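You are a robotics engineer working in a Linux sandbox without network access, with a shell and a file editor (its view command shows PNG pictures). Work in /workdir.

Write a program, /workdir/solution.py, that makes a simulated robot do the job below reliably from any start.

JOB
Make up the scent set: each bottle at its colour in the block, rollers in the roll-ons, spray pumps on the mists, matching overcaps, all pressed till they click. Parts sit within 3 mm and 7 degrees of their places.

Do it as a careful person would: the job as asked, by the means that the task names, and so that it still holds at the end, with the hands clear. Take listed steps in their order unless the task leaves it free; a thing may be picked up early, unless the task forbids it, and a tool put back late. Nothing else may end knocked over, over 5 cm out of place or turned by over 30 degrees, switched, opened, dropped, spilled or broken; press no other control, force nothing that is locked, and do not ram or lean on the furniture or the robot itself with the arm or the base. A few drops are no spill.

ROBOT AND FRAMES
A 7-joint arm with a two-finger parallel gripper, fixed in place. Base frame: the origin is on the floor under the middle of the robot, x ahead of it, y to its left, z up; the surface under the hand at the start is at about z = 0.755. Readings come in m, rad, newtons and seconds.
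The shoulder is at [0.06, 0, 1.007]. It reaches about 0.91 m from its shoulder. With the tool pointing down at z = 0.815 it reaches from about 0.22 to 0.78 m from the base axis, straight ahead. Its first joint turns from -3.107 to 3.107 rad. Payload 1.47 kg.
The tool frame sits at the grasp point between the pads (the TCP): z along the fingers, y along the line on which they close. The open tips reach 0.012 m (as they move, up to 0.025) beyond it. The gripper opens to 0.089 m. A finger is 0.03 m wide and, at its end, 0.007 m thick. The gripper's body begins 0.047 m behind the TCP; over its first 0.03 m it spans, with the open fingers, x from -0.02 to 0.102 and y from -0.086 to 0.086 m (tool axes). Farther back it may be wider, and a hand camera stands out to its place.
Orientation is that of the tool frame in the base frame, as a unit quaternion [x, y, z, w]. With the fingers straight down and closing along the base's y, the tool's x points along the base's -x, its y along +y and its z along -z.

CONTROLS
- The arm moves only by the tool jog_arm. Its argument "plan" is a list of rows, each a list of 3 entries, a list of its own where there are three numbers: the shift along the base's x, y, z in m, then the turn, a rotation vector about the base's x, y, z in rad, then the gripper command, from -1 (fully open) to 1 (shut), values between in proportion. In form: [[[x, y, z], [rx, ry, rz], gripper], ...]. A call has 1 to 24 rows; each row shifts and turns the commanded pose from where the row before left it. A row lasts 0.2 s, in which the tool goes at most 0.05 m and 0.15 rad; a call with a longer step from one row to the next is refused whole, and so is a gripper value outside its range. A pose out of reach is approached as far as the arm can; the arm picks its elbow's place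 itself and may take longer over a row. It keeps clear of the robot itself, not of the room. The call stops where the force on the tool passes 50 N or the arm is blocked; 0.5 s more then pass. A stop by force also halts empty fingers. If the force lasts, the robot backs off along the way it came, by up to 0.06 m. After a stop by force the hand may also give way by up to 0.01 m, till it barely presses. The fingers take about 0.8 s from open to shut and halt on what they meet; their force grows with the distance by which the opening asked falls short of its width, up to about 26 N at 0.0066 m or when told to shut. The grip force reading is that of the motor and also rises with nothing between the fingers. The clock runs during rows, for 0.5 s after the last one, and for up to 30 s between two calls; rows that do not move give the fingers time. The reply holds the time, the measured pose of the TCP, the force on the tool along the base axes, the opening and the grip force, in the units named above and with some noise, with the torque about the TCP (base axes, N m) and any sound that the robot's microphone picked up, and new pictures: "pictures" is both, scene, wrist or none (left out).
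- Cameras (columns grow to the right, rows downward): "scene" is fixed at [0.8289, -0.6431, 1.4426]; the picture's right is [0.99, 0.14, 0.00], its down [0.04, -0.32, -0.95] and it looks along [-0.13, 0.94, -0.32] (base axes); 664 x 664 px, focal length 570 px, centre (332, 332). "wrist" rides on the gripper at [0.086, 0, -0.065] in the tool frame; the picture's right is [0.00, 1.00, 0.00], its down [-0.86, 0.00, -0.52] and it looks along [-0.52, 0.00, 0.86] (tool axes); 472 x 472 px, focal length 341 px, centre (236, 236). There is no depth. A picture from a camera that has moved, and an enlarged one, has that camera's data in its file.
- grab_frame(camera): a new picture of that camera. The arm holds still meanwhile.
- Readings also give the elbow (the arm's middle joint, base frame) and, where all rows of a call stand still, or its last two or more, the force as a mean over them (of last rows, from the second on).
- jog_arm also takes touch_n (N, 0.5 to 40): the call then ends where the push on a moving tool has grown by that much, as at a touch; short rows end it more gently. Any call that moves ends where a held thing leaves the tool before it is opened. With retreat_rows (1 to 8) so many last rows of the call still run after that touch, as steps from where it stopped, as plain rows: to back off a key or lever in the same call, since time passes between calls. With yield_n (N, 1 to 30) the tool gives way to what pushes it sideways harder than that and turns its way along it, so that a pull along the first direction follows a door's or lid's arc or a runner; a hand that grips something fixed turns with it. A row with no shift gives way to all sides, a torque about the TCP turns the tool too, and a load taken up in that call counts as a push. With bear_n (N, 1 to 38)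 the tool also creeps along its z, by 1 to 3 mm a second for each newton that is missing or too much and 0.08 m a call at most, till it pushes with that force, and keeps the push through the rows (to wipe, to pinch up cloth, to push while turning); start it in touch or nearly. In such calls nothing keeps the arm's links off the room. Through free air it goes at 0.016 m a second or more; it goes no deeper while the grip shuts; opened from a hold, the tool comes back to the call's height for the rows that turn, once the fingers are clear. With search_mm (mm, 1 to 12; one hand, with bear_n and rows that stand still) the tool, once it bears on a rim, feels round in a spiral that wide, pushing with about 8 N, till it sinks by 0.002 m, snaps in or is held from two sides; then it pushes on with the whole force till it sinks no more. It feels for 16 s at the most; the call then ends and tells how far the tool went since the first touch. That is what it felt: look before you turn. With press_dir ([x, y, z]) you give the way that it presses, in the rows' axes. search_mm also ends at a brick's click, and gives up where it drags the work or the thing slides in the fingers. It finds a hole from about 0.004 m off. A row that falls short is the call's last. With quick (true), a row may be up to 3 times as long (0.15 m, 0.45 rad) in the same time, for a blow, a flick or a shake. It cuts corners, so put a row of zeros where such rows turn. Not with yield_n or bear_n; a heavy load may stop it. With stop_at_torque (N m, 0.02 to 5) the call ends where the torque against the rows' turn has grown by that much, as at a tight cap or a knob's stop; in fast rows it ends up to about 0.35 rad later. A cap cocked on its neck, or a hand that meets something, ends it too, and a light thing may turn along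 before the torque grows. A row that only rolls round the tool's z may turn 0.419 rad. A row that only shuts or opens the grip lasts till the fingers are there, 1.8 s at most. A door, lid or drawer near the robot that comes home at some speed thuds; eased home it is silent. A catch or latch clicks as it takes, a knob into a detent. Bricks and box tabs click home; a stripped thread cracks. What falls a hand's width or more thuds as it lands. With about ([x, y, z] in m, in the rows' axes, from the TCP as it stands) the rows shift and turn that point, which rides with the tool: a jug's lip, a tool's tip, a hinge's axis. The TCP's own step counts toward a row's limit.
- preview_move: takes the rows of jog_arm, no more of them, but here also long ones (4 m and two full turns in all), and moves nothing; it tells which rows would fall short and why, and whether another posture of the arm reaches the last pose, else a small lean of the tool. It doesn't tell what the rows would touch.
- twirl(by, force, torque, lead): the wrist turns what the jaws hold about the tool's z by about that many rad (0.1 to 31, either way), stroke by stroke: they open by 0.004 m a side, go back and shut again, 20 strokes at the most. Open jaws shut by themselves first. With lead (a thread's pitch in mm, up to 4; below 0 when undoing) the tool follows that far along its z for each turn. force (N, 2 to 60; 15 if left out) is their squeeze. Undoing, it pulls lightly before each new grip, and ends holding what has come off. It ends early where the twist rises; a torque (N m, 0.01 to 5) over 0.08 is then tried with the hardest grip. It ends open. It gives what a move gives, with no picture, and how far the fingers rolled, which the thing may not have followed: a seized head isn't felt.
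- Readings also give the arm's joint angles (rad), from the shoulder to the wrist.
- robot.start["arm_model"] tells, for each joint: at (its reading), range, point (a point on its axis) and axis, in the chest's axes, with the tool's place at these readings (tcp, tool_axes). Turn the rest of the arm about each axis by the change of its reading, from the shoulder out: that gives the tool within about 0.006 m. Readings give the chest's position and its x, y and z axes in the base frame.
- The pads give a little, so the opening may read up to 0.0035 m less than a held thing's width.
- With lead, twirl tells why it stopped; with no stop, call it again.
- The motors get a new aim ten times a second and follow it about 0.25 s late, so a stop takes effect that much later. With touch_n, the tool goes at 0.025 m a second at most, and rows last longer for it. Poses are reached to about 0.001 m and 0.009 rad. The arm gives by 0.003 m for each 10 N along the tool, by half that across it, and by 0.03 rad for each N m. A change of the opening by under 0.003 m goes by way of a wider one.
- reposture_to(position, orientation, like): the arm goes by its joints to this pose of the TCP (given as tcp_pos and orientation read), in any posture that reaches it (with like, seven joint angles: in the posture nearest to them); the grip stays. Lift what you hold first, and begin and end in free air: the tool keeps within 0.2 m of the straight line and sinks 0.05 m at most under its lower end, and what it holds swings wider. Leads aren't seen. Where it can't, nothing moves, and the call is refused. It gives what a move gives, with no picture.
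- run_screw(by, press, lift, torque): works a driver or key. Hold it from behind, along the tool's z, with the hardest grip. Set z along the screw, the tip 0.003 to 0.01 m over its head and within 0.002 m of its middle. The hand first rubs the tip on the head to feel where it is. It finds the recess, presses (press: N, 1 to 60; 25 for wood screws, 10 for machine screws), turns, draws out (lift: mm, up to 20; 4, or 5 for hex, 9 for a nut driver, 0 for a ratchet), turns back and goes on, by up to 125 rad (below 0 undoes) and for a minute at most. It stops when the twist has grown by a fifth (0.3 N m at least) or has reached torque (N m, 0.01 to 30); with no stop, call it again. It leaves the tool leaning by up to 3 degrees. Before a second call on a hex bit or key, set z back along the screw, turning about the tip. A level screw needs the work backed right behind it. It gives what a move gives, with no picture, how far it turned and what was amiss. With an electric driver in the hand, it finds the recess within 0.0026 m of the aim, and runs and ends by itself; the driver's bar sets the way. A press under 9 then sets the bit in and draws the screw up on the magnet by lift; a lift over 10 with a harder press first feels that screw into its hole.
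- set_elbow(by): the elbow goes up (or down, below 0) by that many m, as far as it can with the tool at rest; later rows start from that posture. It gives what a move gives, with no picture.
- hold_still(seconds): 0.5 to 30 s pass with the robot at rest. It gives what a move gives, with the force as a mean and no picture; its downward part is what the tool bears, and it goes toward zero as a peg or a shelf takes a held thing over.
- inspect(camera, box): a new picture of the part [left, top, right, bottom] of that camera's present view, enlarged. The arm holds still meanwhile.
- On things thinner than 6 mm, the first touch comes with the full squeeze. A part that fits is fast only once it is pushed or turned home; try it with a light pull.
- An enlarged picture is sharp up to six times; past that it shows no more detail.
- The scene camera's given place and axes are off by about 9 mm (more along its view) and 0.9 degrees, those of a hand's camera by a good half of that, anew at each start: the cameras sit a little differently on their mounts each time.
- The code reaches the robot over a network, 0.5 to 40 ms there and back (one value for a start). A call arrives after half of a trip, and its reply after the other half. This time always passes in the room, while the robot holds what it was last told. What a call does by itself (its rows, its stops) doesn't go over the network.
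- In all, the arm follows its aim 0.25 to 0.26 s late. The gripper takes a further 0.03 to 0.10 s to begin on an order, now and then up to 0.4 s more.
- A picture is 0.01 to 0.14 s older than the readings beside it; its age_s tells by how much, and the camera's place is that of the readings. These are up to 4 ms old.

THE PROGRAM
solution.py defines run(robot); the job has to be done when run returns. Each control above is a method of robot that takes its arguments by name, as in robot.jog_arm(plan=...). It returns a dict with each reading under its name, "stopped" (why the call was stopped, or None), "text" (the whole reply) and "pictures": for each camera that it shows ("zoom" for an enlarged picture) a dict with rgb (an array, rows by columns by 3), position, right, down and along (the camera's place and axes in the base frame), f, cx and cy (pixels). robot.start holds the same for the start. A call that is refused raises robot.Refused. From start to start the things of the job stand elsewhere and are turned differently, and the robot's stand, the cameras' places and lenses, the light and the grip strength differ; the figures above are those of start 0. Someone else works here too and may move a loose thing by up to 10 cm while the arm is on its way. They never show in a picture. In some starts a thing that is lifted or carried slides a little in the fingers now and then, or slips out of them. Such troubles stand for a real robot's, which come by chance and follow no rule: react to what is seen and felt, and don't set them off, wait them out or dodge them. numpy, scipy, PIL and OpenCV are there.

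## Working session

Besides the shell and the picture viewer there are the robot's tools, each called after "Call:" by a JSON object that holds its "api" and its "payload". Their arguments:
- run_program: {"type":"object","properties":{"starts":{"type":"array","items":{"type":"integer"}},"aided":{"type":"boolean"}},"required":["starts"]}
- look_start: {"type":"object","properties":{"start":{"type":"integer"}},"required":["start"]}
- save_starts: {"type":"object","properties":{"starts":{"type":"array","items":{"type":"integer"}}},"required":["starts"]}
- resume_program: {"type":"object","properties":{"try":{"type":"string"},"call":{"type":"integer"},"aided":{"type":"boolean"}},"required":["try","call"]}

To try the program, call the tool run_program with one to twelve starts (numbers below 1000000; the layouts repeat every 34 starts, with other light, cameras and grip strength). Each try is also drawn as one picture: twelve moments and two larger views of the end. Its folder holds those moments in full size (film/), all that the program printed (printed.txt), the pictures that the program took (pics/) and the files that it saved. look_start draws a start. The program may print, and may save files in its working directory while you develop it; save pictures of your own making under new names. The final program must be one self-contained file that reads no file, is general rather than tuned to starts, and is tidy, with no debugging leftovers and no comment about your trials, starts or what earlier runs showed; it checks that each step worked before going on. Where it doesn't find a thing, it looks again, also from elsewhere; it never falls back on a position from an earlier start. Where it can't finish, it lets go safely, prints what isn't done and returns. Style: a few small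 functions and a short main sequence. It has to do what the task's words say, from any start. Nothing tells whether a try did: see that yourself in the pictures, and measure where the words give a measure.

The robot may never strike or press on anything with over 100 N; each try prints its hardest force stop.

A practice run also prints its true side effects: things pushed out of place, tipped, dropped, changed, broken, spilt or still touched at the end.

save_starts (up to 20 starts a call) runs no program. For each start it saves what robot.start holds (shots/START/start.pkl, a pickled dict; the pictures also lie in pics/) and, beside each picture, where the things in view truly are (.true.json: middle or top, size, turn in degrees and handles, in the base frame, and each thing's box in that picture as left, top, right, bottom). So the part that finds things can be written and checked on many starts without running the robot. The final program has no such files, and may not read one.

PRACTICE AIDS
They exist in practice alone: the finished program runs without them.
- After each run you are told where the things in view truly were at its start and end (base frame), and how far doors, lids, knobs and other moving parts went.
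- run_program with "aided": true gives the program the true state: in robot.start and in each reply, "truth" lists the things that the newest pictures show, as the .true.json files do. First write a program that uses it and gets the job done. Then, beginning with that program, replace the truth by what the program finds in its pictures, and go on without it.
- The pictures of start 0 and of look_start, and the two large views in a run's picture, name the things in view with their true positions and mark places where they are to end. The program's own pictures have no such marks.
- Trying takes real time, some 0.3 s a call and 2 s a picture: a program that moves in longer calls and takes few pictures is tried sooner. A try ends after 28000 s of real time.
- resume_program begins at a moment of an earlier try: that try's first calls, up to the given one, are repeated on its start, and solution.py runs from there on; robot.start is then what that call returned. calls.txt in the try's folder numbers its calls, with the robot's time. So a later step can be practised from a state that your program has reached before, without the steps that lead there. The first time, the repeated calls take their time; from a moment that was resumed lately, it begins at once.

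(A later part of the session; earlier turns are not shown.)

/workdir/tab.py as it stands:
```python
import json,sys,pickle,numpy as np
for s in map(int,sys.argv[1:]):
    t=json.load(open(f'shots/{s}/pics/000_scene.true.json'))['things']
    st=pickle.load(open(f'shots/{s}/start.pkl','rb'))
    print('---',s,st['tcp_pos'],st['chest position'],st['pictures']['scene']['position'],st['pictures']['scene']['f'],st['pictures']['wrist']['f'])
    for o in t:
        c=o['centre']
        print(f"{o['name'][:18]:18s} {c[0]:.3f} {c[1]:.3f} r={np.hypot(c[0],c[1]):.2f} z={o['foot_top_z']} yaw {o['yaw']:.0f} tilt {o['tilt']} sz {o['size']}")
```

View /tmp/m0.png

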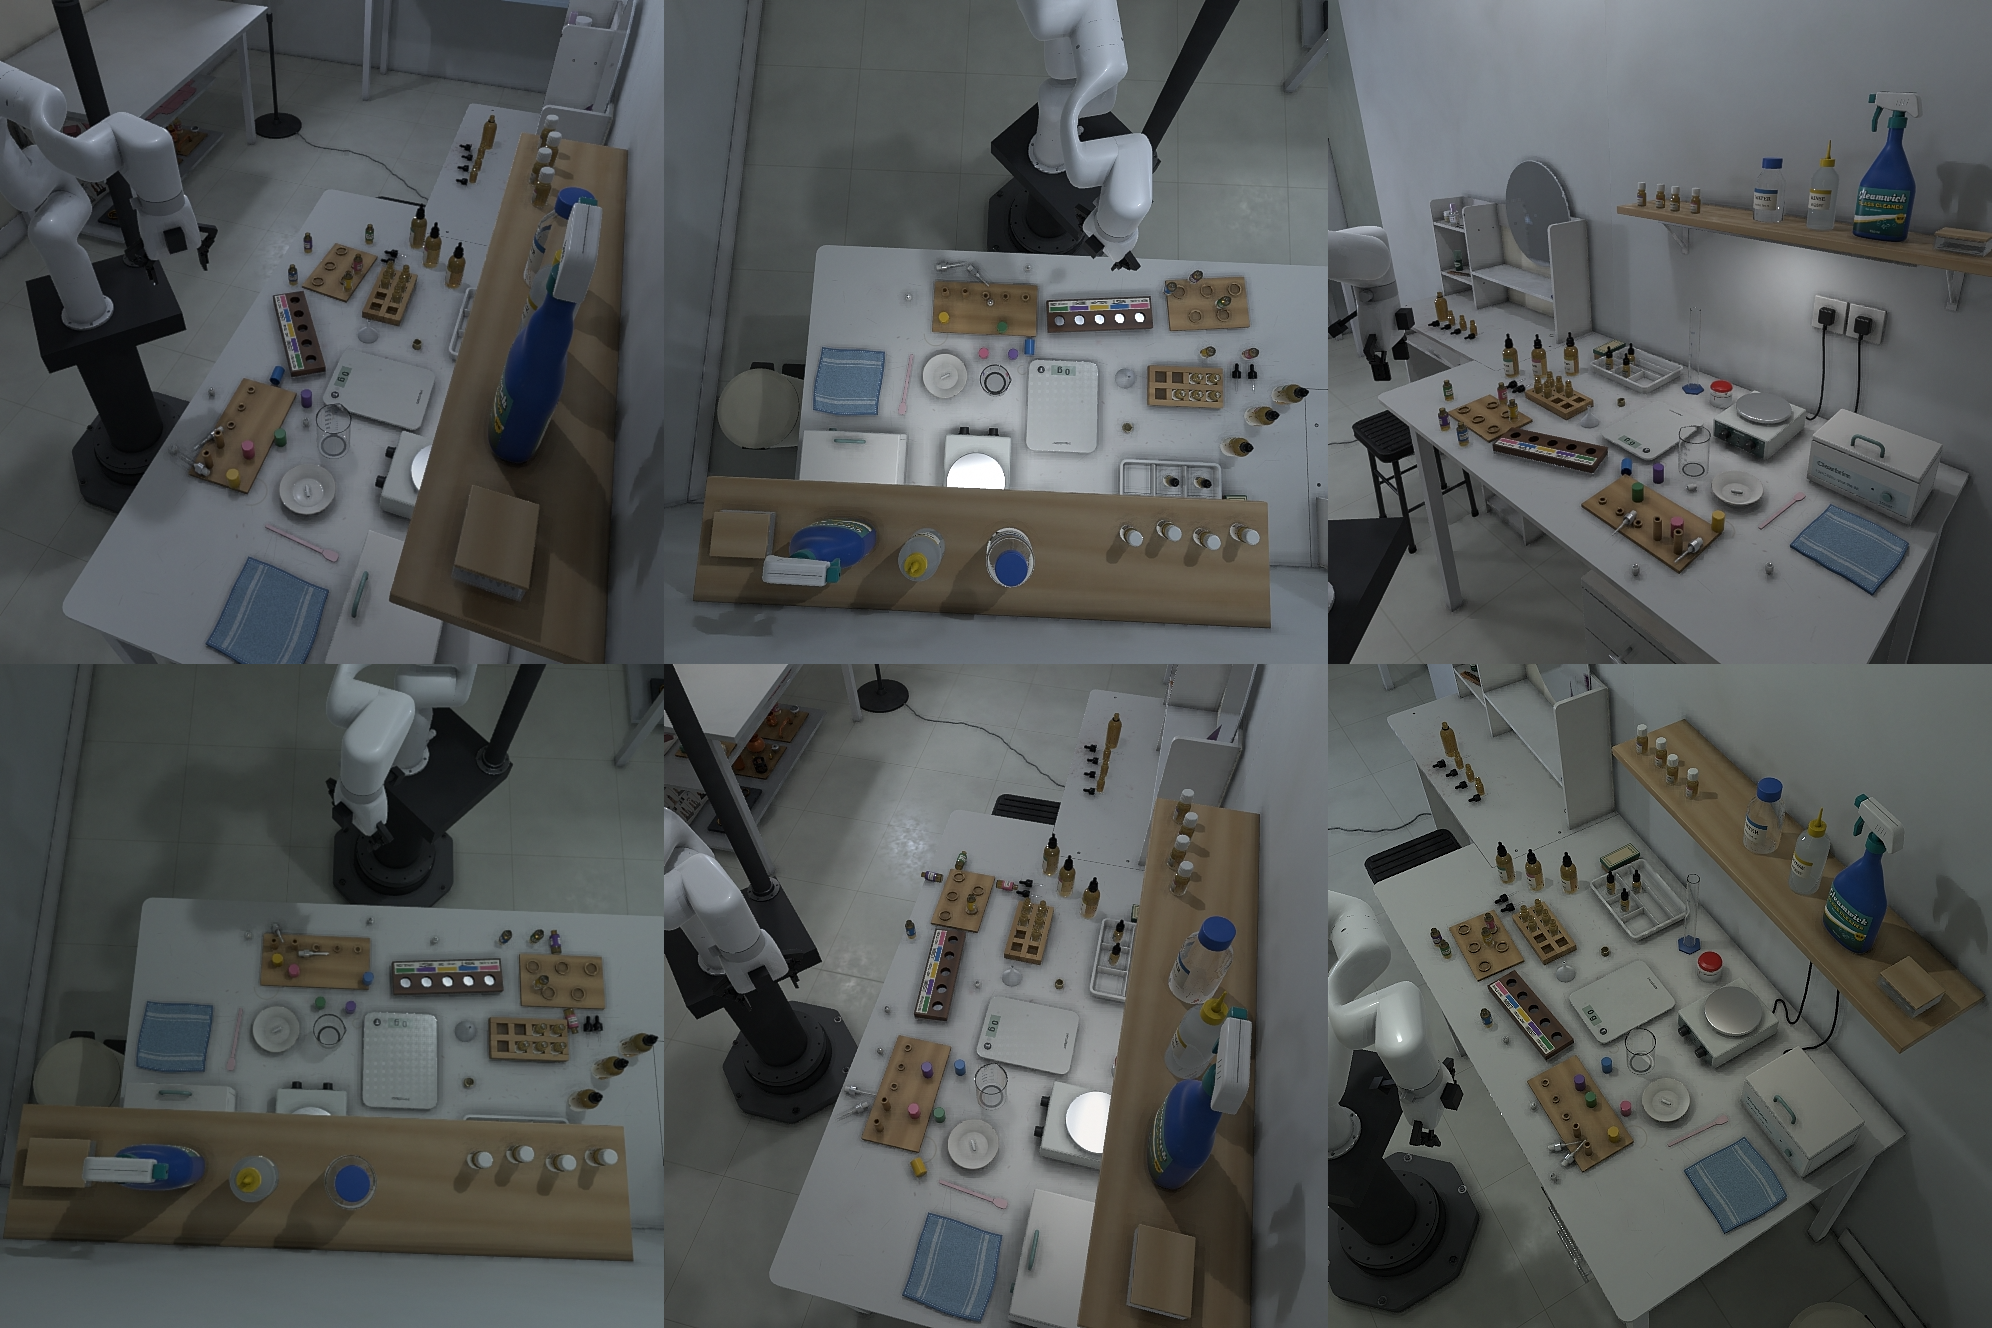

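View /tmp/w.png

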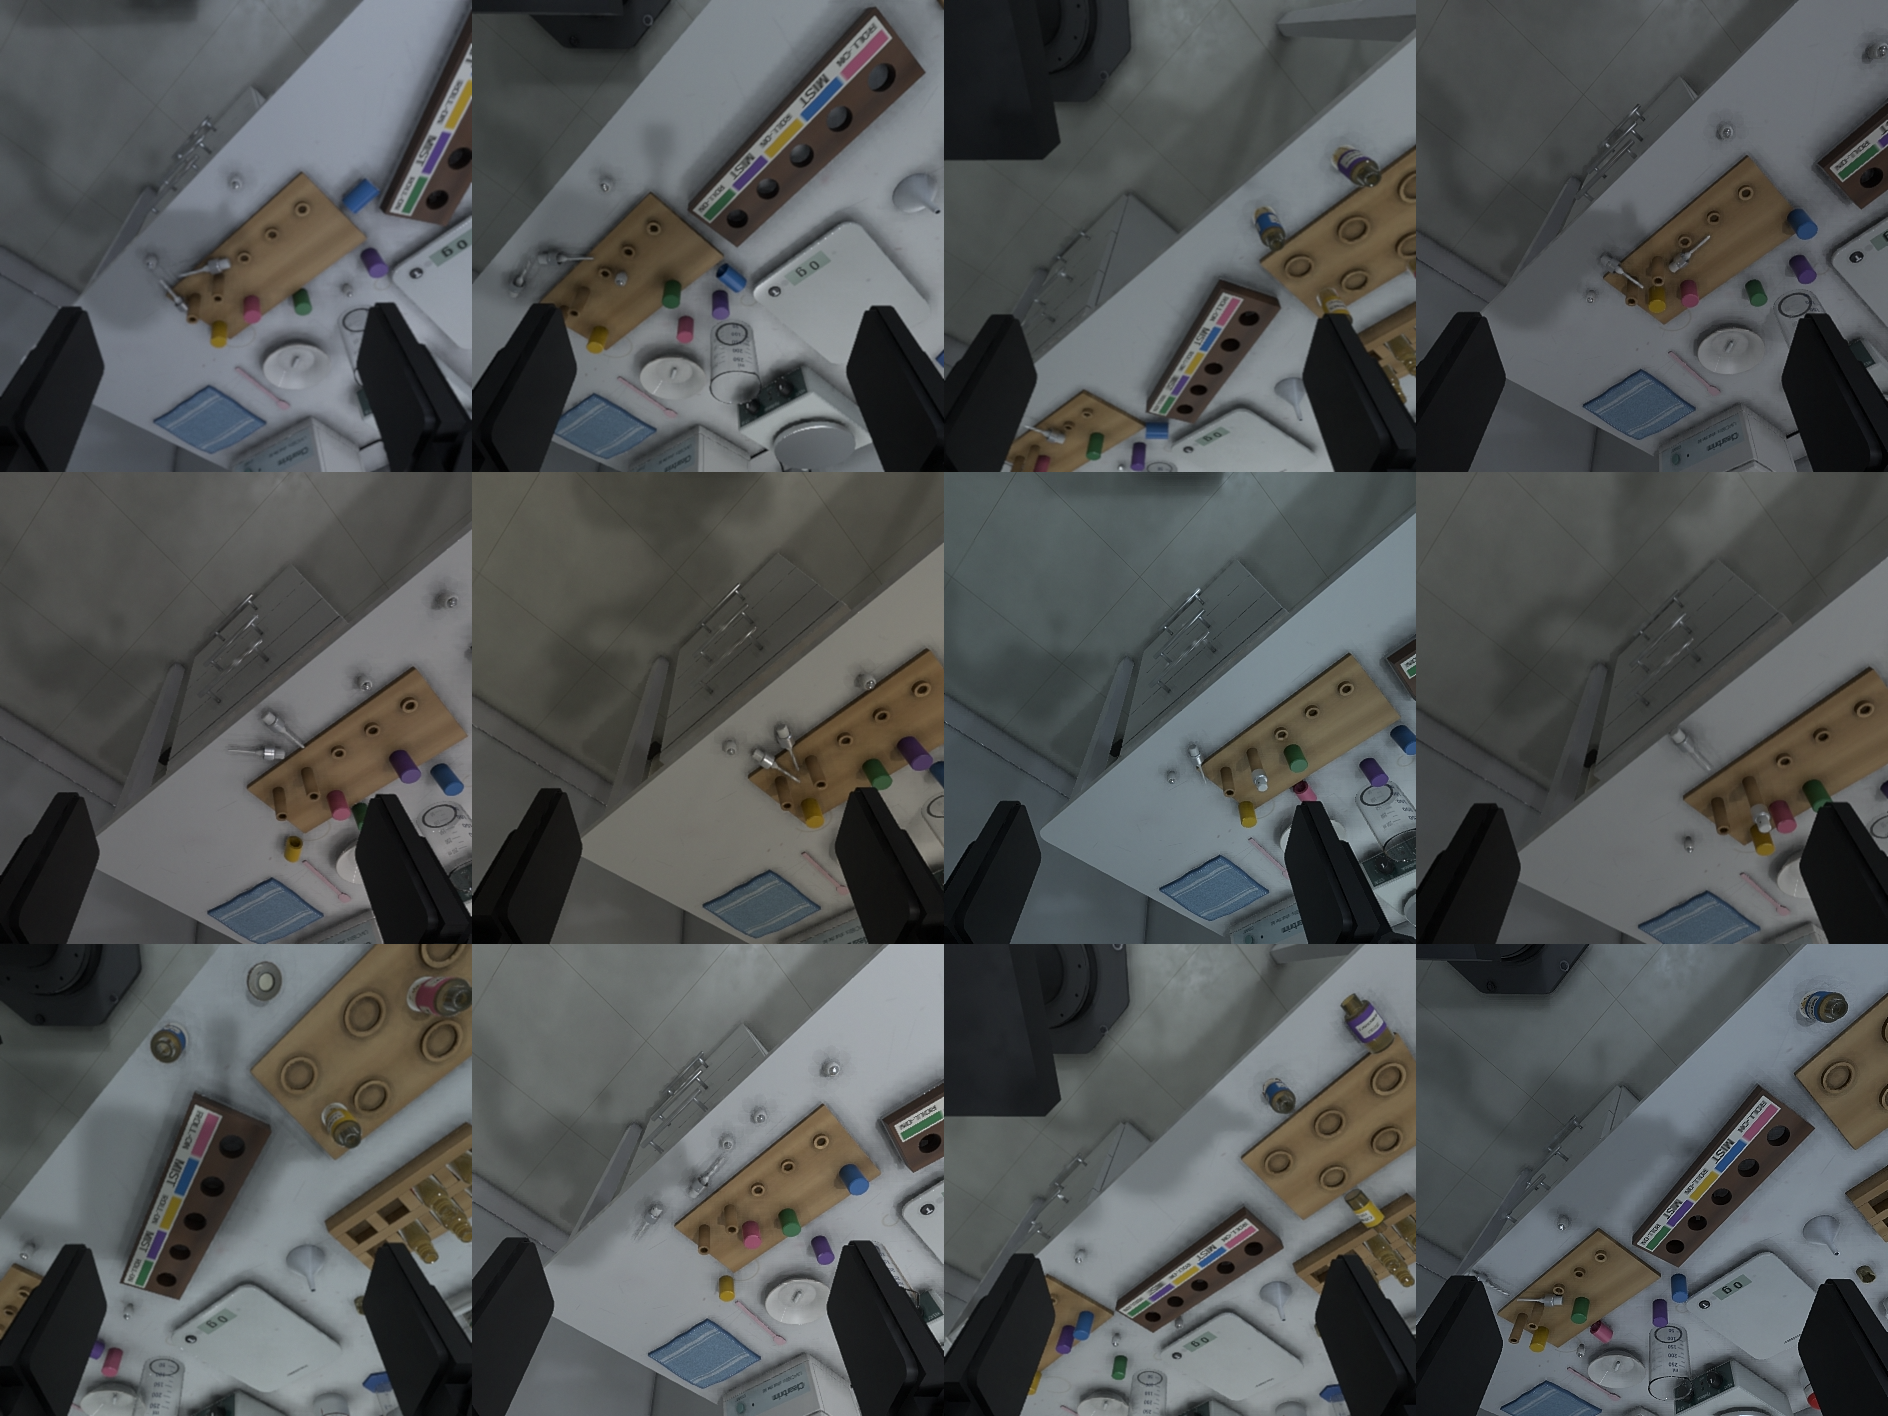

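```bash
cd /workdir; cat > solution.py <<'E'
import numpy as np, os, sys, time, pickle
from scipy.spatial.transform import Rotation as Rot
def run(robot):
    print(os.getcwd(), sys.version, os.cpu_count(), os.path.exists('/workdir/tab.py'))
    st=robot.start
    cur=[st]
    truth=st['truth']
    print(type(truth), truth if not isinstance(truth,list) else truth[:2])
    def move(p,R,g=-1,**kw):
        while True:
            s=cur[0]; p0=np.array(s['tcp_pos']); R0=Rot.from_quat(s['orientation'])
            d=np.array(p)-p0; w=(R*R0.inv()).as_rotvec()
            n=max(1,int(np.ceil(max(np.linalg.norm(d)/0.045,np.linalg.norm(w)/0.14))))
            m=min(n,24)
            cur[0]=robot.jog_arm(plan=[[list(d/n),list(w/n),g]]*m,**kw)
            if m==n: break
        s=cur[0]
        print('err',np.round(np.array(s['tcp_pos'])-p,4),np.round((Rot.from_quat(s['orientation'])*R.inv()).as_rotvec(),4),s['stopped'],s['clock'])
        return s
    def look(target,dist,az,tilt):
        # camera looks at target from dist; tilt = angle from vertical of camera axis
        R=Rot.from_euler('z',az)*Rot.from_euler('y',np.radians(31.07)-tilt)*Rot.from_quat([0,1,0,0])
        al=R.apply([-0.516,0,0.8565])
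        c=np.array(target)-al*dist
        return move(c-R.apply([0.086,0,-0.065]),R)
    T={}
    for o in truth: T.setdefault(o['name'],[]).append(o)
    t=time.time()
    s=look(T['walnut scent block'][0]['centre'],0.33,np.radians(45),0)
    print(s['text'],list(s.keys()))
    r=robot.grab_frame(camera='wrist'); print(r['text'],list(r.keys()),time.time()-t)
    r=robot.inspect(camera='wrist',box=[0,0,472,472]); print(r['text'],{k:(v if k!='rgb' else v.shape) for k,v in r['pictures']['zoom'].items()},time.time()-t)
    r=robot.inspect(camera='wrist',box=[86,176,386,296]); print(r['text'],{k:(v if k!='rgb' else v.shape) for k,v in r['pictures']['zoom'].items()},time.time()-t)
    for name,i in [('blue scent bottle',0),('roller ball plug',0),('spray pump',0),('spray pump',1),('roller ball plug',1),('blue overcap',0)]:
        o=T[name][i]
        az=np.arctan2(o['centre'][1],o['centre'][0]-0.06)
        look(o['centre'],0.25,az,np.radians(45) if o['tilt']==0 else np.radians(0 if name=='spray pump' else 20))
        r=robot.inspect(camera='wrist',box=[166,166,306,306]); print(name,{k:(v if k!='rgb' else v.shape) for k,v in r['pictures']['zoom'].items()},time.time()-t)
        s=cur[0]; move(np.array(s['tcp_pos'])+[0,0,0.05],Rot.from_quat(s['orientation']))
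    print(robot.preview_move(plan=[[[0.5,0,0],[0,0,0],-1]]))
E
```

```text
(no output)
```

Call:
{"api": "run_program", "payload": {"starts": [0], "aided": true}}

```text
start 0: the program ran to its end; ended at 17 s after 23 calls; force stops 0; side effects: none; picture: runs/004_start0/film.png
truly, at the start (base frame, m): walnut scent block middle [0.376, 0.459, 0.768], turned -39.0 degrees; pink scent bottle middle [0.132, 0.656, 0.794], turned 108.0 degrees; blue scent bottle middle [0.222, 0.436, 0.785], turned 60.0 degrees; yellow scent bottle middle [0.235, 0.706, 0.794], turned 112.0 degrees; purple scent bottle middle [0.182, 0.488, 0.785], turned 106.0 degrees; green scent bottle middle [0.024, 0.643, 0.785], turned -49.0 degrees; roller ball plug middle [0.346, 0.331, 0.767], turned -105.0 degrees; spray pump middle [0.528, 0.11, 0.764], turned 17.0 degrees; roller ball plug middle [0.717, 0.279, 0.762], turned 3.0 degrees; spray pump middle [0.622, 0.082, 0.765], turned -69.0 degrees; roller ball plug middle [0.509, 0.454, 0.767], turned -120.0 degrees; pink overcap middle [0.629, 0.196, 0.78], turned 63.0 degrees; blue overcap middle [0.554, 0.316, 0.782], turned -130.0 degrees; yellow overcap middle [0.679, 0.164, 0.78], turned -44.0 degrees; purple overcap middle [0.624, 0.321, 0.773], turned 73.0 degrees; green overcap middle [0.573, 0.243, 0.78], turned -49.0 degrees
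truly, at the end (base frame, m): walnut scent block middle [0.376, 0.459, 0.768], turned -39.0 degrees; pink scent bottle middle [0.132, 0.656, 0.794], turned 108.0 degrees; blue scent bottle middle [0.222, 0.436, 0.785], turned 60.0 degrees; yellow scent bottle middle [0.235, 0.706, 0.794], turned 112.0 degrees; purple scent bottle middle [0.182, 0.488, 0.785], turned 106.0 degrees; green scent bottle middle [0.024, 0.643, 0.785], turned -49.0 degrees; roller ball plug middle [0.346, 0.331, 0.767], turned -105.0 degrees; spray pump middle [0.528, 0.11, 0.764], turned 17.0 degrees; roller ball plug middle [0.717, 0.279, 0.762], turned 3.0 degrees; spray pump middle [0.622, 0.082, 0.765], turned -69.0 degrees; roller ball plug middle [0.509, 0.454, 0.767], turned -120.0 degrees; pink overcap middle [0.629, 0.196, 0.78], turned 63.0 degrees; blue overcap middle [0.554, 0.316, 0.782], turned -130.0 degrees; yellow overcap middle [0.679, 0.164, 0.78], turned -44.0 degrees; purple overcap middle [0.624, 0.321, 0.773], turned 73.0 degrees; green overcap middle [0.573, 0.243, 0.78], turned -49.0 degrees
 its end (1 is at the shoulder); short by 0.243 m and 0.0 rad; no clear posture reaches the last pose from here)', 'truth': [{'name': 'walnut scent block', 'centre': [0.376, 0.459, 0.768], 'size': [0.26, 0.08, 0.027], 'yaw': -39.0, 'tilt': 0, 'foot_top_z': [0.755, 0.782]}, {'name': 'pink scent bottle', 'centre': [0.132, 0.656, 0.794], 'size': [0.024, 0.024, 0.06], 'yaw': 108.0, 'tilt': 0, 'foot_top_z': [0.764, 0.824]}, {'name': 'blue scent bottle', 'centre': [0.222, 0.436, 0.785], 'size': [0.024, 0.024, 0.06], 'yaw': 60.0, 'tilt': 0, 'foot_top_z': [0.755, 0.815]}, {'name': 'yellow scent bottle', 'centre': [0.235, 0.706, 0.794], 'size': [0.024, 0.024, 0.06], 'yaw': 112.0, 'tilt':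 0, 'foot_top_z': [0.764, 0.824]}, {'name': 'purple scent bottle', 'centre': [0.182, 0.488, 0.785], 'size': [0.024, 0.024, 0.06], 'yaw': 106.0, 'tilt': 0, 'foot_top_z': [0.755, 0.815]}, {'name': 'green scent bottle', 'centre': [0.024, 0.643, 0.785], 'size': [0.024, 0.024, 0.06], 'yaw': -49.0, 'tilt': 0, 'foot_top_z': [0.755, 0.815]}, {'name': 'roller ball plug', 'centre': [0.346, 0.331, 0.767], 'size': [0.014, 0.014, 0.023], 'yaw': -105.0, 'tilt': 0, 'foot_top_z': [0.755, 0.778]}, {'name': 'spray pump', 'centre': [0.528, 0.11, 0.764], 'size': [0.019, 0.019, 0.072], 'yaw': 17.0, 'tilt': 90, 'foot_top_z': [0.755, 0.774]}, {'name': 'roller ball plug', 'centre': [0.717, 0.279, 0.762], 'size': [0.014, 0.014, 0.023], 'yaw': 3.0, 'tilt': 90, 'foot_top_z': [0.754, 0.771]}, {'name': 'spray pump', 'centre': [0.622, 0.082, 0.765], 'size': [0.019, 0.019, 0.072], 'yaw': -69.0, 'tilt': 93, 'foot_top_z': [0.754, 0.777]}, {'name': 'roller ball plug', 'centre': [0.509, 0.454, 0.767], 'size': [0.014, 0.014, 0.023], 'yaw': -120.0, 'tilt': 0, 'foot_top_z': [0.755, 0.778]}, {'name': 'pink overcap', 'centre': [0.629, 0.196, 0.78], 'size': [0.025, 0.025, 0.033], 'yaw': 63.0, 'tilt': 0, 'foot_top_z': [0.764, 0.797]}, {'name': 'blue overcap', 'centre': [0.554, 0.316, 0.782], 'size': [0.025, 0.025, 0.037], 'yaw': -130.0, 'tilt': 0, 'foot_top_z': [0.764, 0.801]}, {'name': 'yellow overcap', 'centre': [0.679, 0.164, 0.78], 'size': [0.025, 0.025, 0.033], 'yaw': -44.0, 'tilt': 0, 'foot_top_z': [0.764, 0.797]}, {'name': 'purple overcap', 'centre': [0.624, 0.321, 0.773], 'size': [0.025, 0.025, 0.037], 'yaw': 73.0, 'tilt': 0, 'foot_top_z': [0.755, 0.792]}, {'name': 'green overcap', 'centre': [0.573, 0.243, 0.78], 'size': [0.025, 0.025, 0.033], 'yaw': -49.0, 'tilt': 0, 'foot_top_z': [0.764, 0.797]}], 'pictures':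 {}}
```

```bash
cd /workdir; ls runs/004_start0 runs/004_start0/pics; cut -c1-700 runs/004_start0/printed.txt; cat runs/004_start0/calls.txt | cut -c1-200
```

```text
runs/004_start0:
calls.txt
film
film.png
pics
printed.txt
solution.py

runs/004_start0/pics:
000_scene.json
000_scene.png
000_wrist.json
000_wrist.png
002_wrist.json
002_wrist.png
003_zoom.json
003_zoom.png
004_zoom.json
004_zoom.png
006_zoom.json
006_zoom.png
010_zoom.json
010_zoom.png
013_zoom.json
013_zoom.png
017_zoom.json
017_zoom.png
020_zoom.json
020_zoom.png
024_zoom.json
024_zoom.png
/workdir/runs/004_start0 3.13.15 (main, Aug  5 2026, 12:25:43) [GCC 15.3.0] 2 True
<class 'list'> [{'name': 'walnut scent block', 'centre': [0.376, 0.459, 0.768], 'size': [0.26, 0.08, 0.027], 'yaw': -39.0, 'tilt': 0, 'foot_top_z': [0.755, 0.782]}, {'name': 'pink scent bottle', 'centre': [0.132, 0.656, 0.794], 'size': [0.024, 0.024, 0.06], 'yaw': 108.0, 'tilt': 0, 'foot_top_z': [0.764, 0.824]}]
err [-0.0364 -0.0139  0.0171] [ 0.0518 -0.1156 -0.1716] None 2.0
clock: 2.0
tcp_pos: [0.368, 0.4735, 1.015]
orientation: [-0.291, 0.934, -0.079, -0.194]
ft_force: [-0.3, -0.1, -0.1]
wrist_torque: [-0.01, 0.01, -0.02]
gripper_width: 0.0886
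grasp_force: 0.0
joint angles: [0.935, 0.927, 0.023, 0.492, 0.105, 2.131, -2.756]
elbow: [0.2175, 0.2153, 1.1394]
out of reach, approached as far as the arm can: row 6 (row 6: the arm is stretched; short by 0.016 m and 0.087 rad)
joints allow a turn about the tool's z of: [5.934, -0.349]
chest position: [0.0, -0.0001, 1.0071]
chest axes: [[1.0, 0.0, 0.0], [0.0, 1.0, 0.0], [0.0, 0.0, 1.0]] ['stopped', 'text', 'clock', 'tcp_pos', 'orientation', 'ft_force', 'wrist_torque', 'gripper_width', 'grasp_force', 'joint angles', 'elbow', 'out of reach, approached as far as the arm can', "joints allow a turn about the tool's z of", 'chest position', 'chest axes', 'truth', 'pictures']
taken ['stopped', 'text', 'taken', 'truth', 'pictures'] 2.9305877685546875
1.00 times; it has an f, cx and cy of its own {'position': array([0.3237, 0.4458, 1.1099]), 'right': array([-0.5745,  0.8178, -0.0335]), 'down': array([0.8098, 0.5739, 0.1214]), 'along': array([ 0.1185,  0.0427, -0.9921]), 'f': 340.9, 'cx': 236.0, 'cy': 236.0, 'age_s': 0.049, 'rgb': (472, 472, 3)} 3.7802748680114746
1.57 times; it has an f, cx and cy of its own {'position': array([0.3237, 0.4458, 1.11  ]), 'right': array([-0.5745,  0.8178, -0.0336]), 'down': array([0.8098, 0.5739, 0.1214]), 'along': array([ 0.1185,  0.0426, -0.9921]), 'f': 536.3, 'cx': 236.0, 'cy': 236.0, 'age_s': 0.046, 'rgb': (472, 472, 3)} 4.54559063911438
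err [ 0.0012 -0.0007  0.0002] [ 0.0003 -0.0005 -0.0039] None 4.3
blue scent bottle {'position': array([0.1617, 0.269 , 0.9619]), 'right': array([-0.9369,  0.3497,  0.0017]), 'down': array([0.2477, 0.66  , 0.7094]), 'along': array([ 0.2469,  0.665 , -0.7048]), 'f': 1149.2, 'cx': 236.0, 'cy': 236.0, 'age_s': 0.04, 'rgb': (472, 472, 3)} 7.443539142608643
err [ 0.0001 -0.0004 -0.0001] [0.0005 0.0028 0.0003] None 5.3
err [-0.0003  0.0017 -0.0005] [-0.0029 -0.0006 -0.0006] None 6.6
roller ball plug {'position': array([0.2306, 0.1984, 0.9435]), 'right': array([-7.576e-01,  6.528e-01,  1.000e-04]), 'down': array([0.4622, 0.5363, 0.7063]), 'along': array([ 0.461 ,  0.5351, -0.7079]), 'f': 1149.2, 'cx': 236.0, 'cy': 236.0, 'age_s': 0.04, 'rgb': (472, 472, 3)} 10.879887819290161
err [-0.0014 -0.0008  0.0003] [-0.0011 -0.0029  0.0023] None 7.6
err [ 0.0002  0.0025 -0.0012] [-0.0021  0.0016 -0.0056] None 9.8
spray pump {'position': array([0.5287, 0.1123, 1.0131]), 'right': array([-0.2258,  0.9742, -0.    ]), 'down': array([ 0.9742,  0.2258, -0.0023]), 'along': array([-2.2e-03, -5.0e-04, -1.0e+00]), 'f': 1149.2, 'cx': 236.0, 'cy': 236.0, 'age_s': 0.025, 'rgb': (472, 472, 3)} 14.183281421661377
err [ 0.0003 -0.0017  0.0004] [ 0.0008 -0.0019  0.002 ] None 10.7
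err [-0.0573  0.0192  0.0295] [0.0026 0.001  0.0518] None 11.7
spray pump {'position': array([0.5654, 0.0983, 1.0448]), 'right': array([-0.1979,  0.9802,  0.0047]), 'down': array([ 9.803e-01,  1.979e-01, -2.000e-04]), 'along': array([-0.0011,  0.0045, -1.    ]), 'f': 1149.2, 'cx': 236.0, 'cy': 236.0, 'age_s': 0.048, 'rgb': (472, 472, 3)} 17.303407192230225
err [-0.0018 -0.0001 -0.0416] [ 0.0007 -0.0019  0.002 ] None 12.5
err [-0.0978 -0.1594  0.0333] [-0.0971  0.3132 -0.1926] None 13.3
roller ball plug {'position': array([0.5655, 0.1049, 1.0493]), 'right': array([-0.2075,  0.9783,  0.0034]), 'down': array([0.978 , 0.2074, 0.022 ]), 'along': array([ 0.0208,  0.0078, -0.9997]), 'f': 1149.2, 'cx': 236.0, 'cy': 236.0, 'age_s': 0.019, 'rgb': (472, 472, 3)} 20.04575824737549
err [-0.0015  0.0001 -0.0423] [ 0.0016 -0.0101  0.002 ] None 14.0
err [-0.0013 -0.001   0.0001] [-0.0012  0.007  -0.0074] None 15.9
blue overcap {'position': array([0.4038, 0.2197, 0.9594]), 'right': array([-0.5356,  0.8444,  0.0052]), 'down': array([0.6017, 0.3774, 0.7039]), 'along': array([ 0.5925,  0.3801, -0.7103]), 'f': 1149.2, 'cx': 236.0, 'cy': 236.0, 'age_s': 0.041, 'rgb': (472, 472, 3)} 23.70883321762085
err [0.0015 0.0015 0.001 ] [0.0026 0.0002 0.013 ] None 16.9
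{'stopped': None, 'text': 'would fall short: row 1 (row 1: joint 1 at its end (1 is at the shoulder); short by 0.243 m and 0.0 rad; no clear posture reaches the last pose from here)', 'would fall short': 'row 1 (row 1: joint 1 at its end (1 is at the shoulder); short by 0.243 m and 0.0 rad; no clear posture reaches the last pose from here)', 'truth': [{'name': 'walnut scent block', 'centre': [0.376, 0.459, 0.768], 'size': [0.26, 0.08, 0.027], 'yaw': -39.0, 'tilt': 0, 'foot_top_z': [0.755, 0.782]}, {'name': 'pink scent bottle', 'centre': [0.132, 0.656, 0.794], 'size': [0.024, 0.024, 0.06], 'yaw': 108.0, 'tilt': 0, 'foot_top_z': [0.764, 0.824]}, {'name': 'blue scent bottle', 'centre': [0.222, 
1 2.0 s jog_arm
2 2.0 s grab_frame
3 2.0 s inspect
4 2.1 s inspect
5 4.3 s jog_arm
6 4.3 s inspect
7 5.3 s jog_arm
8 6.6 s jog_arm
9 6.6 s inspect
10 7.6 s jog_arm
11 9.8 s jog_arm
12 9.8 s inspect
13 10.7 s jog_arm
14 11.7 s jog_arm
15 11.8 s inspect
16 12.5 s jog_arm
17 13.3 s jog_arm
18 13.3 s inspect
19 14.0 s jog_arm
20 15.9 s jog_arm
21 15.9 s inspect
22 16.9 s jog_arm
23 16.9 s preview_move
```

```bash
cd /workdir; cat > mont.py <<'E'
import sys,glob
from PIL import Image, ImageDraw
import numpy as np
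def mont(files,out,cols=4,size=None,gain=True):
    ims=[Image.open(f).convert('RGB') for f in files]
    w,h=size or ims[0].size
    M=Image.new('RGB',(w*min(cols,len(ims)),h*((len(ims)+cols-1)//cols)))
    for i,(f,im) in enumerate(zip(files,ims)):
        im=im.resize((w,h),Image.LANCZOS)
        if gain:
            a=np.asarray(im).astype(float); a*=min(2.2,230/np.percentile(a,99)); im=Image.fromarray(a.clip(0,255).astype('uint8'))
        ImageDraw.Draw(im).text((3,3),f.split('/')[-1],fill=(255,255,0))
        M.paste(im,((i%cols)*w,(i//cols)*h))
    M.save(out)
if __name__=='__main__':
    cols=int(sys.argv[1]); sz=int(sys.argv[2])
    mont(sys.argv[3:],'/tmp/m.png',cols,(sz,sz))
E
python3 mont.py 3 472 runs/004_start0/pics/002_wrist.png runs/004_start0/pics/{004,006,010,013,024}_zoom.png
```

```text
(no output)
```

View /tmp/m.png

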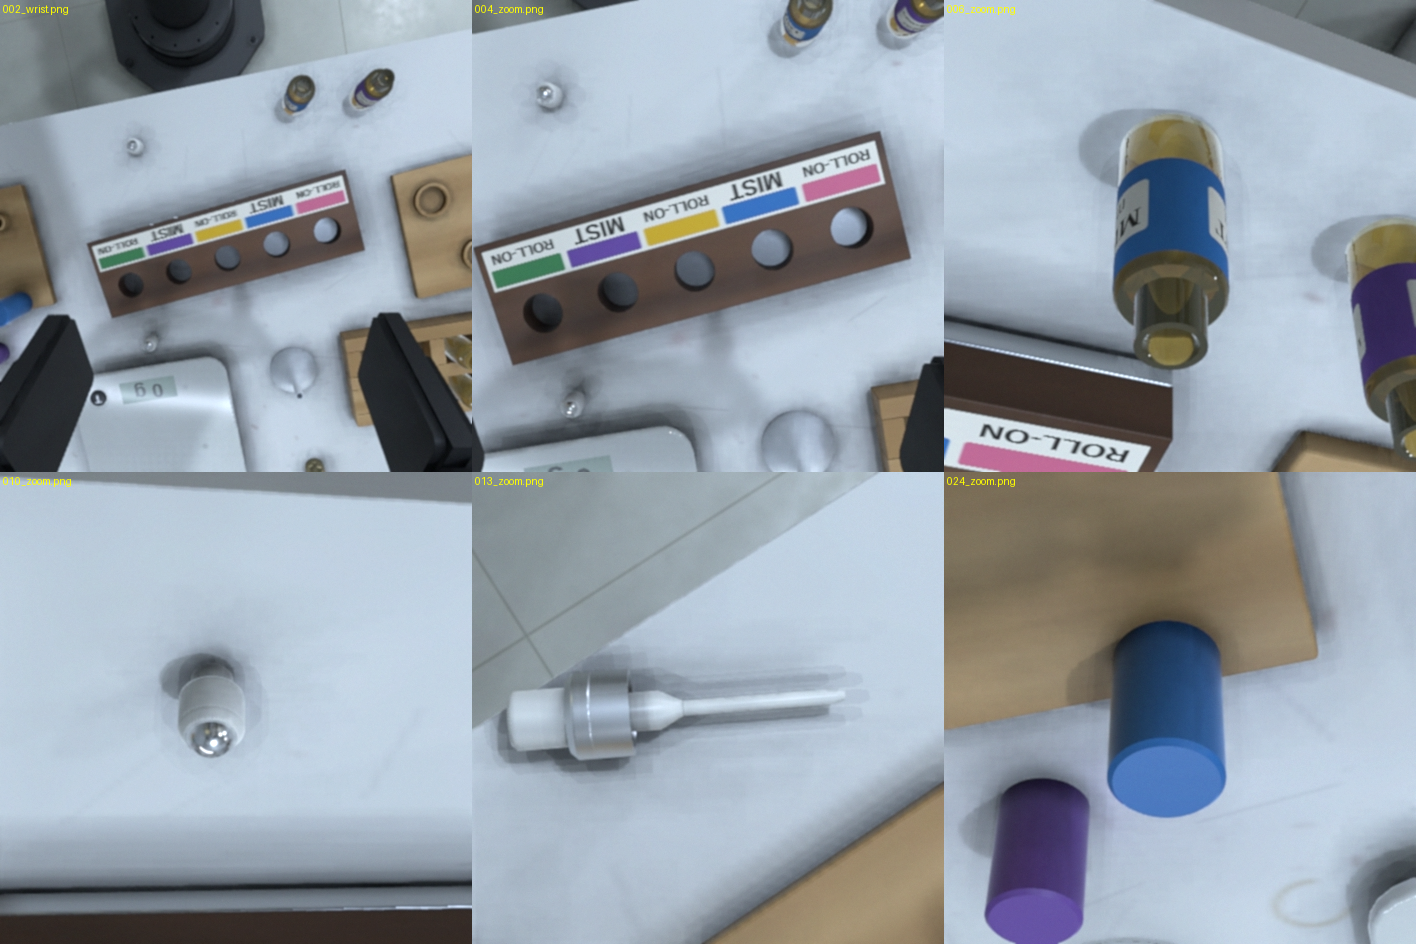

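```bash
cd /workdir; python3 -c "import matplotlib; print(matplotlib.__version__)"; pip list 2>/dev/null | head -40; which gcc g++ cc; cat > /tmp/a.py <<'E'
import json,pickle,numpy as np,cv2
im=np.full((1000,1100,3),255,np.uint8)
def px(x,y): return int((0.95-y)*1000+0), int(950-x*1000)
for r in (0.3,0.4,0.5,0.6,0.72,0.8): cv2.circle(im,px(0.06,0),int(r*1000),(200,200,200))
col={'block':(0,0,0),'bottle':(0,150,0),'plug':(255,0,0),'pump':(0,0,255),'overcap':(0,160,220)}
for s in range(34):
    t=json.load(open(f'shots/{s}/pics/000_scene.true.json'))['things']
    for o in t:
        k=o['name'].split()[-1]; c=o['centre']
        if k not in col: continue
        if k=='block':
            d=0.1*np.array([np.cos(np.radians(o['yaw'])),np.sin(np.radians(o['yaw']))])
            cv2.line(im,px(c[0]-d[0],c[1]-d[1]),px(c[0]+d[0],c[1]+d[1]),col[k],1)
        elif o['tilt']==0: cv2.circle(im,px(c[0],c[1]),3,col[k],-1)
        else: cv2.circle(im,px(c[0],c[1]),6,col[k],2)
    st=pickle.load(open(f'shots/{s}/start.pkl','rb')); p=st['tcp_pos']
    cv2.drawMarker(im,px(p[0],p[1]),(200,0,200),0,8)
    if s<4: print(st['joint angles'],st['arm_model']['point'][0],st['arm_model']['range'])
cv2.imwrite('/tmp/a.png',im)
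E
python3 /tmp/a.py
```

```text
[1.155, -0.038, 0.009, 1.782, 0.0, 1.398, -1.977] [0.06, 0.0, 0.0] [[-3.05433, 3.05433], [-2.02458, 2.05949], [-3.05433, 3.05433], [-0.05236, 3.15905], [-3.05433, 3.05433], [-1.65806, 3.10669], [-3.05433, 3.05433]]
[1.232, 0.019, 0.017, 1.691, 0.0, 1.431, -1.892] [0.06, 0.0, 0.0] [[-3.05433, 3.05433], [-2.02458, 2.05949], [-3.05433, 3.05433], [-0.05236, 3.15905], [-3.05433, 3.05433], [-1.65806, 3.10669], [-3.05433, 3.05433]]
[0.997, -0.325, -0.382, 2.04, -0.12, 1.405, -2.491] [0.06, 0.0, 0.0] [[-3.05433, 3.05433], [-2.02458, 2.05949], [-3.05433, 3.05433], [-0.05236, 3.15905], [-3.05433, 3.05433], [-1.65806, 3.10669], [-3.05433, 3.05433]]
[1.002, -0.363, 0.003, 2.1, 0.002, 1.405, -2.138] [0.06, 0.0, 0.0] [[-3.05433, 3.05433], [-2.02458, 2.05949], [-3.05433, 3.05433], [-0.05236, 3.15905], [-3.05433, 3.05433], [-1.65806, 3.10669], [-3.05433, 3.05433]]Traceback (most recent call last):
  File "<string>", line 1, in <module>
    import matplotlib; print(matplotlib.__version__)
    ^^^^^^^^^^^^^^^^^
ModuleNotFoundError: No module named 'matplotlib'
which: no gcc in (/usr/local/sbin:/usr/local/bin:/usr/sbin:/usr/bin:/sbin:/bin)
which: no g++ in (/usr/local/sbin:/usr/local/bin:/usr/sbin:/usr/bin:/sbin:/bin)
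which: no cc in (/usr/local/sbin:/usr/local/bin:/usr/sbin:/usr/bin:/sbin:/bin)
```

View /tmp/a.png

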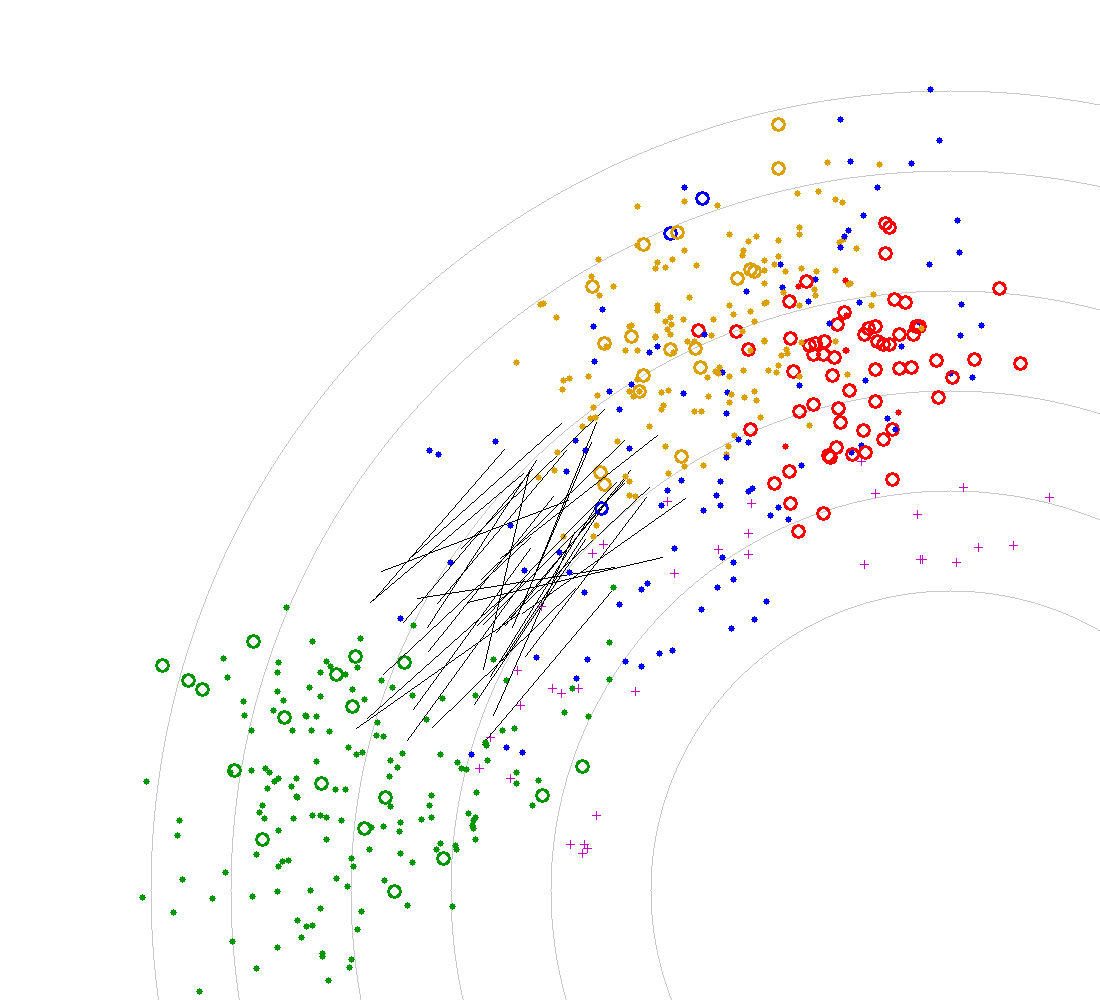

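```bash
mkdir -p /workdir/dev; cd /workdir; cat > dev/kin.py <<'E'
import numpy as np
from scipy.spatial.transform import Rotation as Rot
UP=np.array([0.,0,1])
def unit(v):
    v=np.asarray(v,float); return v/np.maximum(np.linalg.norm(v,axis=-1,keepdims=True),1e-12)
def heading(a): return np.array([np.cos(a),np.sin(a),0.])
def frame(z,x):
    z=unit(z); y=unit(np.cross(z,x)); return np.stack([np.cross(y,z),y,z],-1)
def skew(a): return np.array([[0,-a[2],a[1]],[a[2],0,-a[0]],[-a[1],a[0],0]])
class Arm:
    def __init__(s,start):
        m=start['arm_model']; c=np.array(start['chest position'])
        s.at=np.array(m['at']); s.range=np.array(m['range']); s.point=np.array(m['point'])+c; s.axis=unit(m['axis'])
        s.tcp=np.array(m['tcp'])+c; s.R=np.array(m['tool_axes']).T; s.shoulder=s.point[0]
        s.K=np.array([skew(a) for a in s.axis])
    def fk(s,q):
        q=np.atleast_2d(q); n=len(q); R=np.tile(np.eye(3),(n,1,1)); t=np.zeros((n,3)); P=[];A=[]
        for j in range(7):
            P.append(R@s.point[j]+t); A.append(R@s.axis[j])
            d=(q[:,j]-s.at[j])[:,None,None]
            R=R@(np.eye(3)+np.sin(d)*s.K[j]+(1-np.cos(d))*(s.K[j]@s.K[j]))
            t=P[-1]-R@s.point[j]
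        return R@s.tcp+t,R@s.R,np.stack(P,1),np.stack(A,1)
    def ik(s,p,R,seed=None,steps=40):
        p=np.atleast_2d(p); R=np.asarray(R).reshape(-1,3,3); n=len(p)
        rest=np.tile([0,0.4,0,1.4,0,0.9,0.],(n,1)); w=p-0.2*R[:,:,2]-s.shoulder
        rest[:,0]=np.arctan2(w[:,1],w[:,0])
        q=rest.copy() if seed is None else np.broadcast_to(seed,(n,7)).copy()
        pull=np.array([0,0,0.15,0,0.1,0])*(seed is None)
        for i in range(steps):
            t,T,P,A=s.fk(q); z=T[:,:,2]
            e=np.concatenate([p-t,0.25*(R[:,:,2]-z)],1)
            J=np.concatenate([np.cross(A,t[:,None]-P),0.25*np.cross(A,z[:,None])],2)[:,:6].transpose(0,2,1)
            bias=pull*(rest-q)[:,:6]*(i<steps-8)
            e=e-np.einsum('nij,nj->ni',J,bias)
            dq=bias+np.einsum('nji,nj->ni',J,np.linalg.solve(J@J.transpose(0,2,1)+2e-4*np.eye(6),e[...,None])[...,0])
            dq*=np.minimum(1,0.35/np.maximum(np.abs(dq).max(1,keepdims=True),1e-9))
            q[:,:6]=np.clip(q[:,:6]+dq,s.range[:6,0]+0.1,s.range[:6,1]-0.1)
        t,T,P,A=s.fk(q)
        q[:,6]+=np.arctan2(np.sum(R[:,:,0]*T[:,:,1],1),np.sum(R[:,:,0]*T[:,:,0],1))
        if seed is None: q[:,6]=(q[:,6]+np.pi)%(2*np.pi)-np.pi
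        span=np.linalg.norm(P[:,5]-s.shoulder,axis=1)
        ok=(np.linalg.norm(p-t,axis=1)<0.002)&(np.linalg.norm(R[:,:,2]-T[:,:,2],axis=1)<0.01)&(np.abs(q[:,6])<s.range[6,1]-0.1)&(span<0.642)
        return q,ok,span
E
cat > solution.py <<'E'
import numpy as np, os, sys, time, pickle
sys.path.insert(0,'/workdir/dev')
from kin import *
CAM=np.array([0.086,0,-0.065]); AL=unit([-0.516,0,0.8565])
def run(robot):
    st=robot.start; cur=[st]; truth=st['truth']; arm=Arm(st); log=[]
    def goto(p,R):
        q,ok,span=arm.ik(p,R)
        t=time.time(); c=cur[0]['clock']
        if not ok[0]: print('no ik',q,span); return False
        try: s=robot.reposture_to(position=list(p),orientation=list(Rot.from_matrix(R).as_quat()),like=list(q[0]))
        except robot.Refused as e: print('refused',e); return False
        dq=np.abs(q[0]-cur[0]['joint angles']).max()
        cur[0]=s
        print('err',np.round(np.array(s['tcp_pos'])-p,4),np.round((Rot.from_quat(s['orientation'])*Rot.from_matrix(R).inv()).as_rotvec(),4),s['stopped'],'dq %.2f sim %.1f real %.1f'%(dq,s['clock']-c,time.time()-t),np.round(q[0],2),np.round(s['joint angles']-q[0],2))
        return True
    def look(target,dist,az,tilt):
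        # camera looks at target along heading az, tilt from the vertical
        a=tilt+np.radians(31.07); z=heading(az)*np.sin(a)-UP*np.cos(a); x=heading(az)*np.cos(a)+UP*np.sin(a)
        R=frame(z,x); c=np.array(target)-R@AL*dist
        return goto(c-R@CAM,R)
    def zoom(pt,half,name):
        s=cur[0]; R=Rot.from_quat(s['orientation']).as_matrix(); v=R.T@(np.array(pt)-s['tcp_pos'])-CAM
        d=v@AL; u=236+340.9*v[1]/d; w=236+340.9*(v@np.cross(AL,[0,1,0]))/d; h=340.9*half/d
        r=robot.inspect(camera='wrist',box=[u-h,w-h,u+h,w+h]); log.append((name,r['pictures']['zoom'],{k:s[k] for k in('tcp_pos','orientation')})); print(name,r['text'])
    T={}
    for o in truth: T.setdefault(o['name'],[]).append(o)
    for name,i,half in [('blue scent bottle',0,0.04),('roller ball plug',0,0.025),('spray pump',0,0.048),('spray pump',1,0.048),('roller ball plug',1,0.025),('blue overcap',0,0.03),('green overcap',0,0.03)]:
        o=T[name][i]
        az=np.arctan2(o['centre'][1],o['centre'][0]-0.06)
        for da,tilt in [(0,0),(0.0,0.6),(1.3,-0.7),(-1.3,-0.7)]:
            if look(o['centre'],0.22,az+da,tilt): zoom(o['centre'],half,name+str(i))
    c=T['walnut scent block'][0]['centre']
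    for da,tilt in [(0,0),(0.0,0.5),(1.5,-0.5),(-1.5,-0.5),(0,-0.4)]:
        if look(c,0.27,0.9+da,tilt): zoom(c,0.15,'block')
    print(cur[0]['text'])
    pickle.dump(log,open('log.pkl','wb'))
E
(for i in $(seq 1 30); do top -bn1 | sed -n 7,10p; sleep 5; done > /tmp/top.log 2>&1 &)
```

```text
(no output)
```

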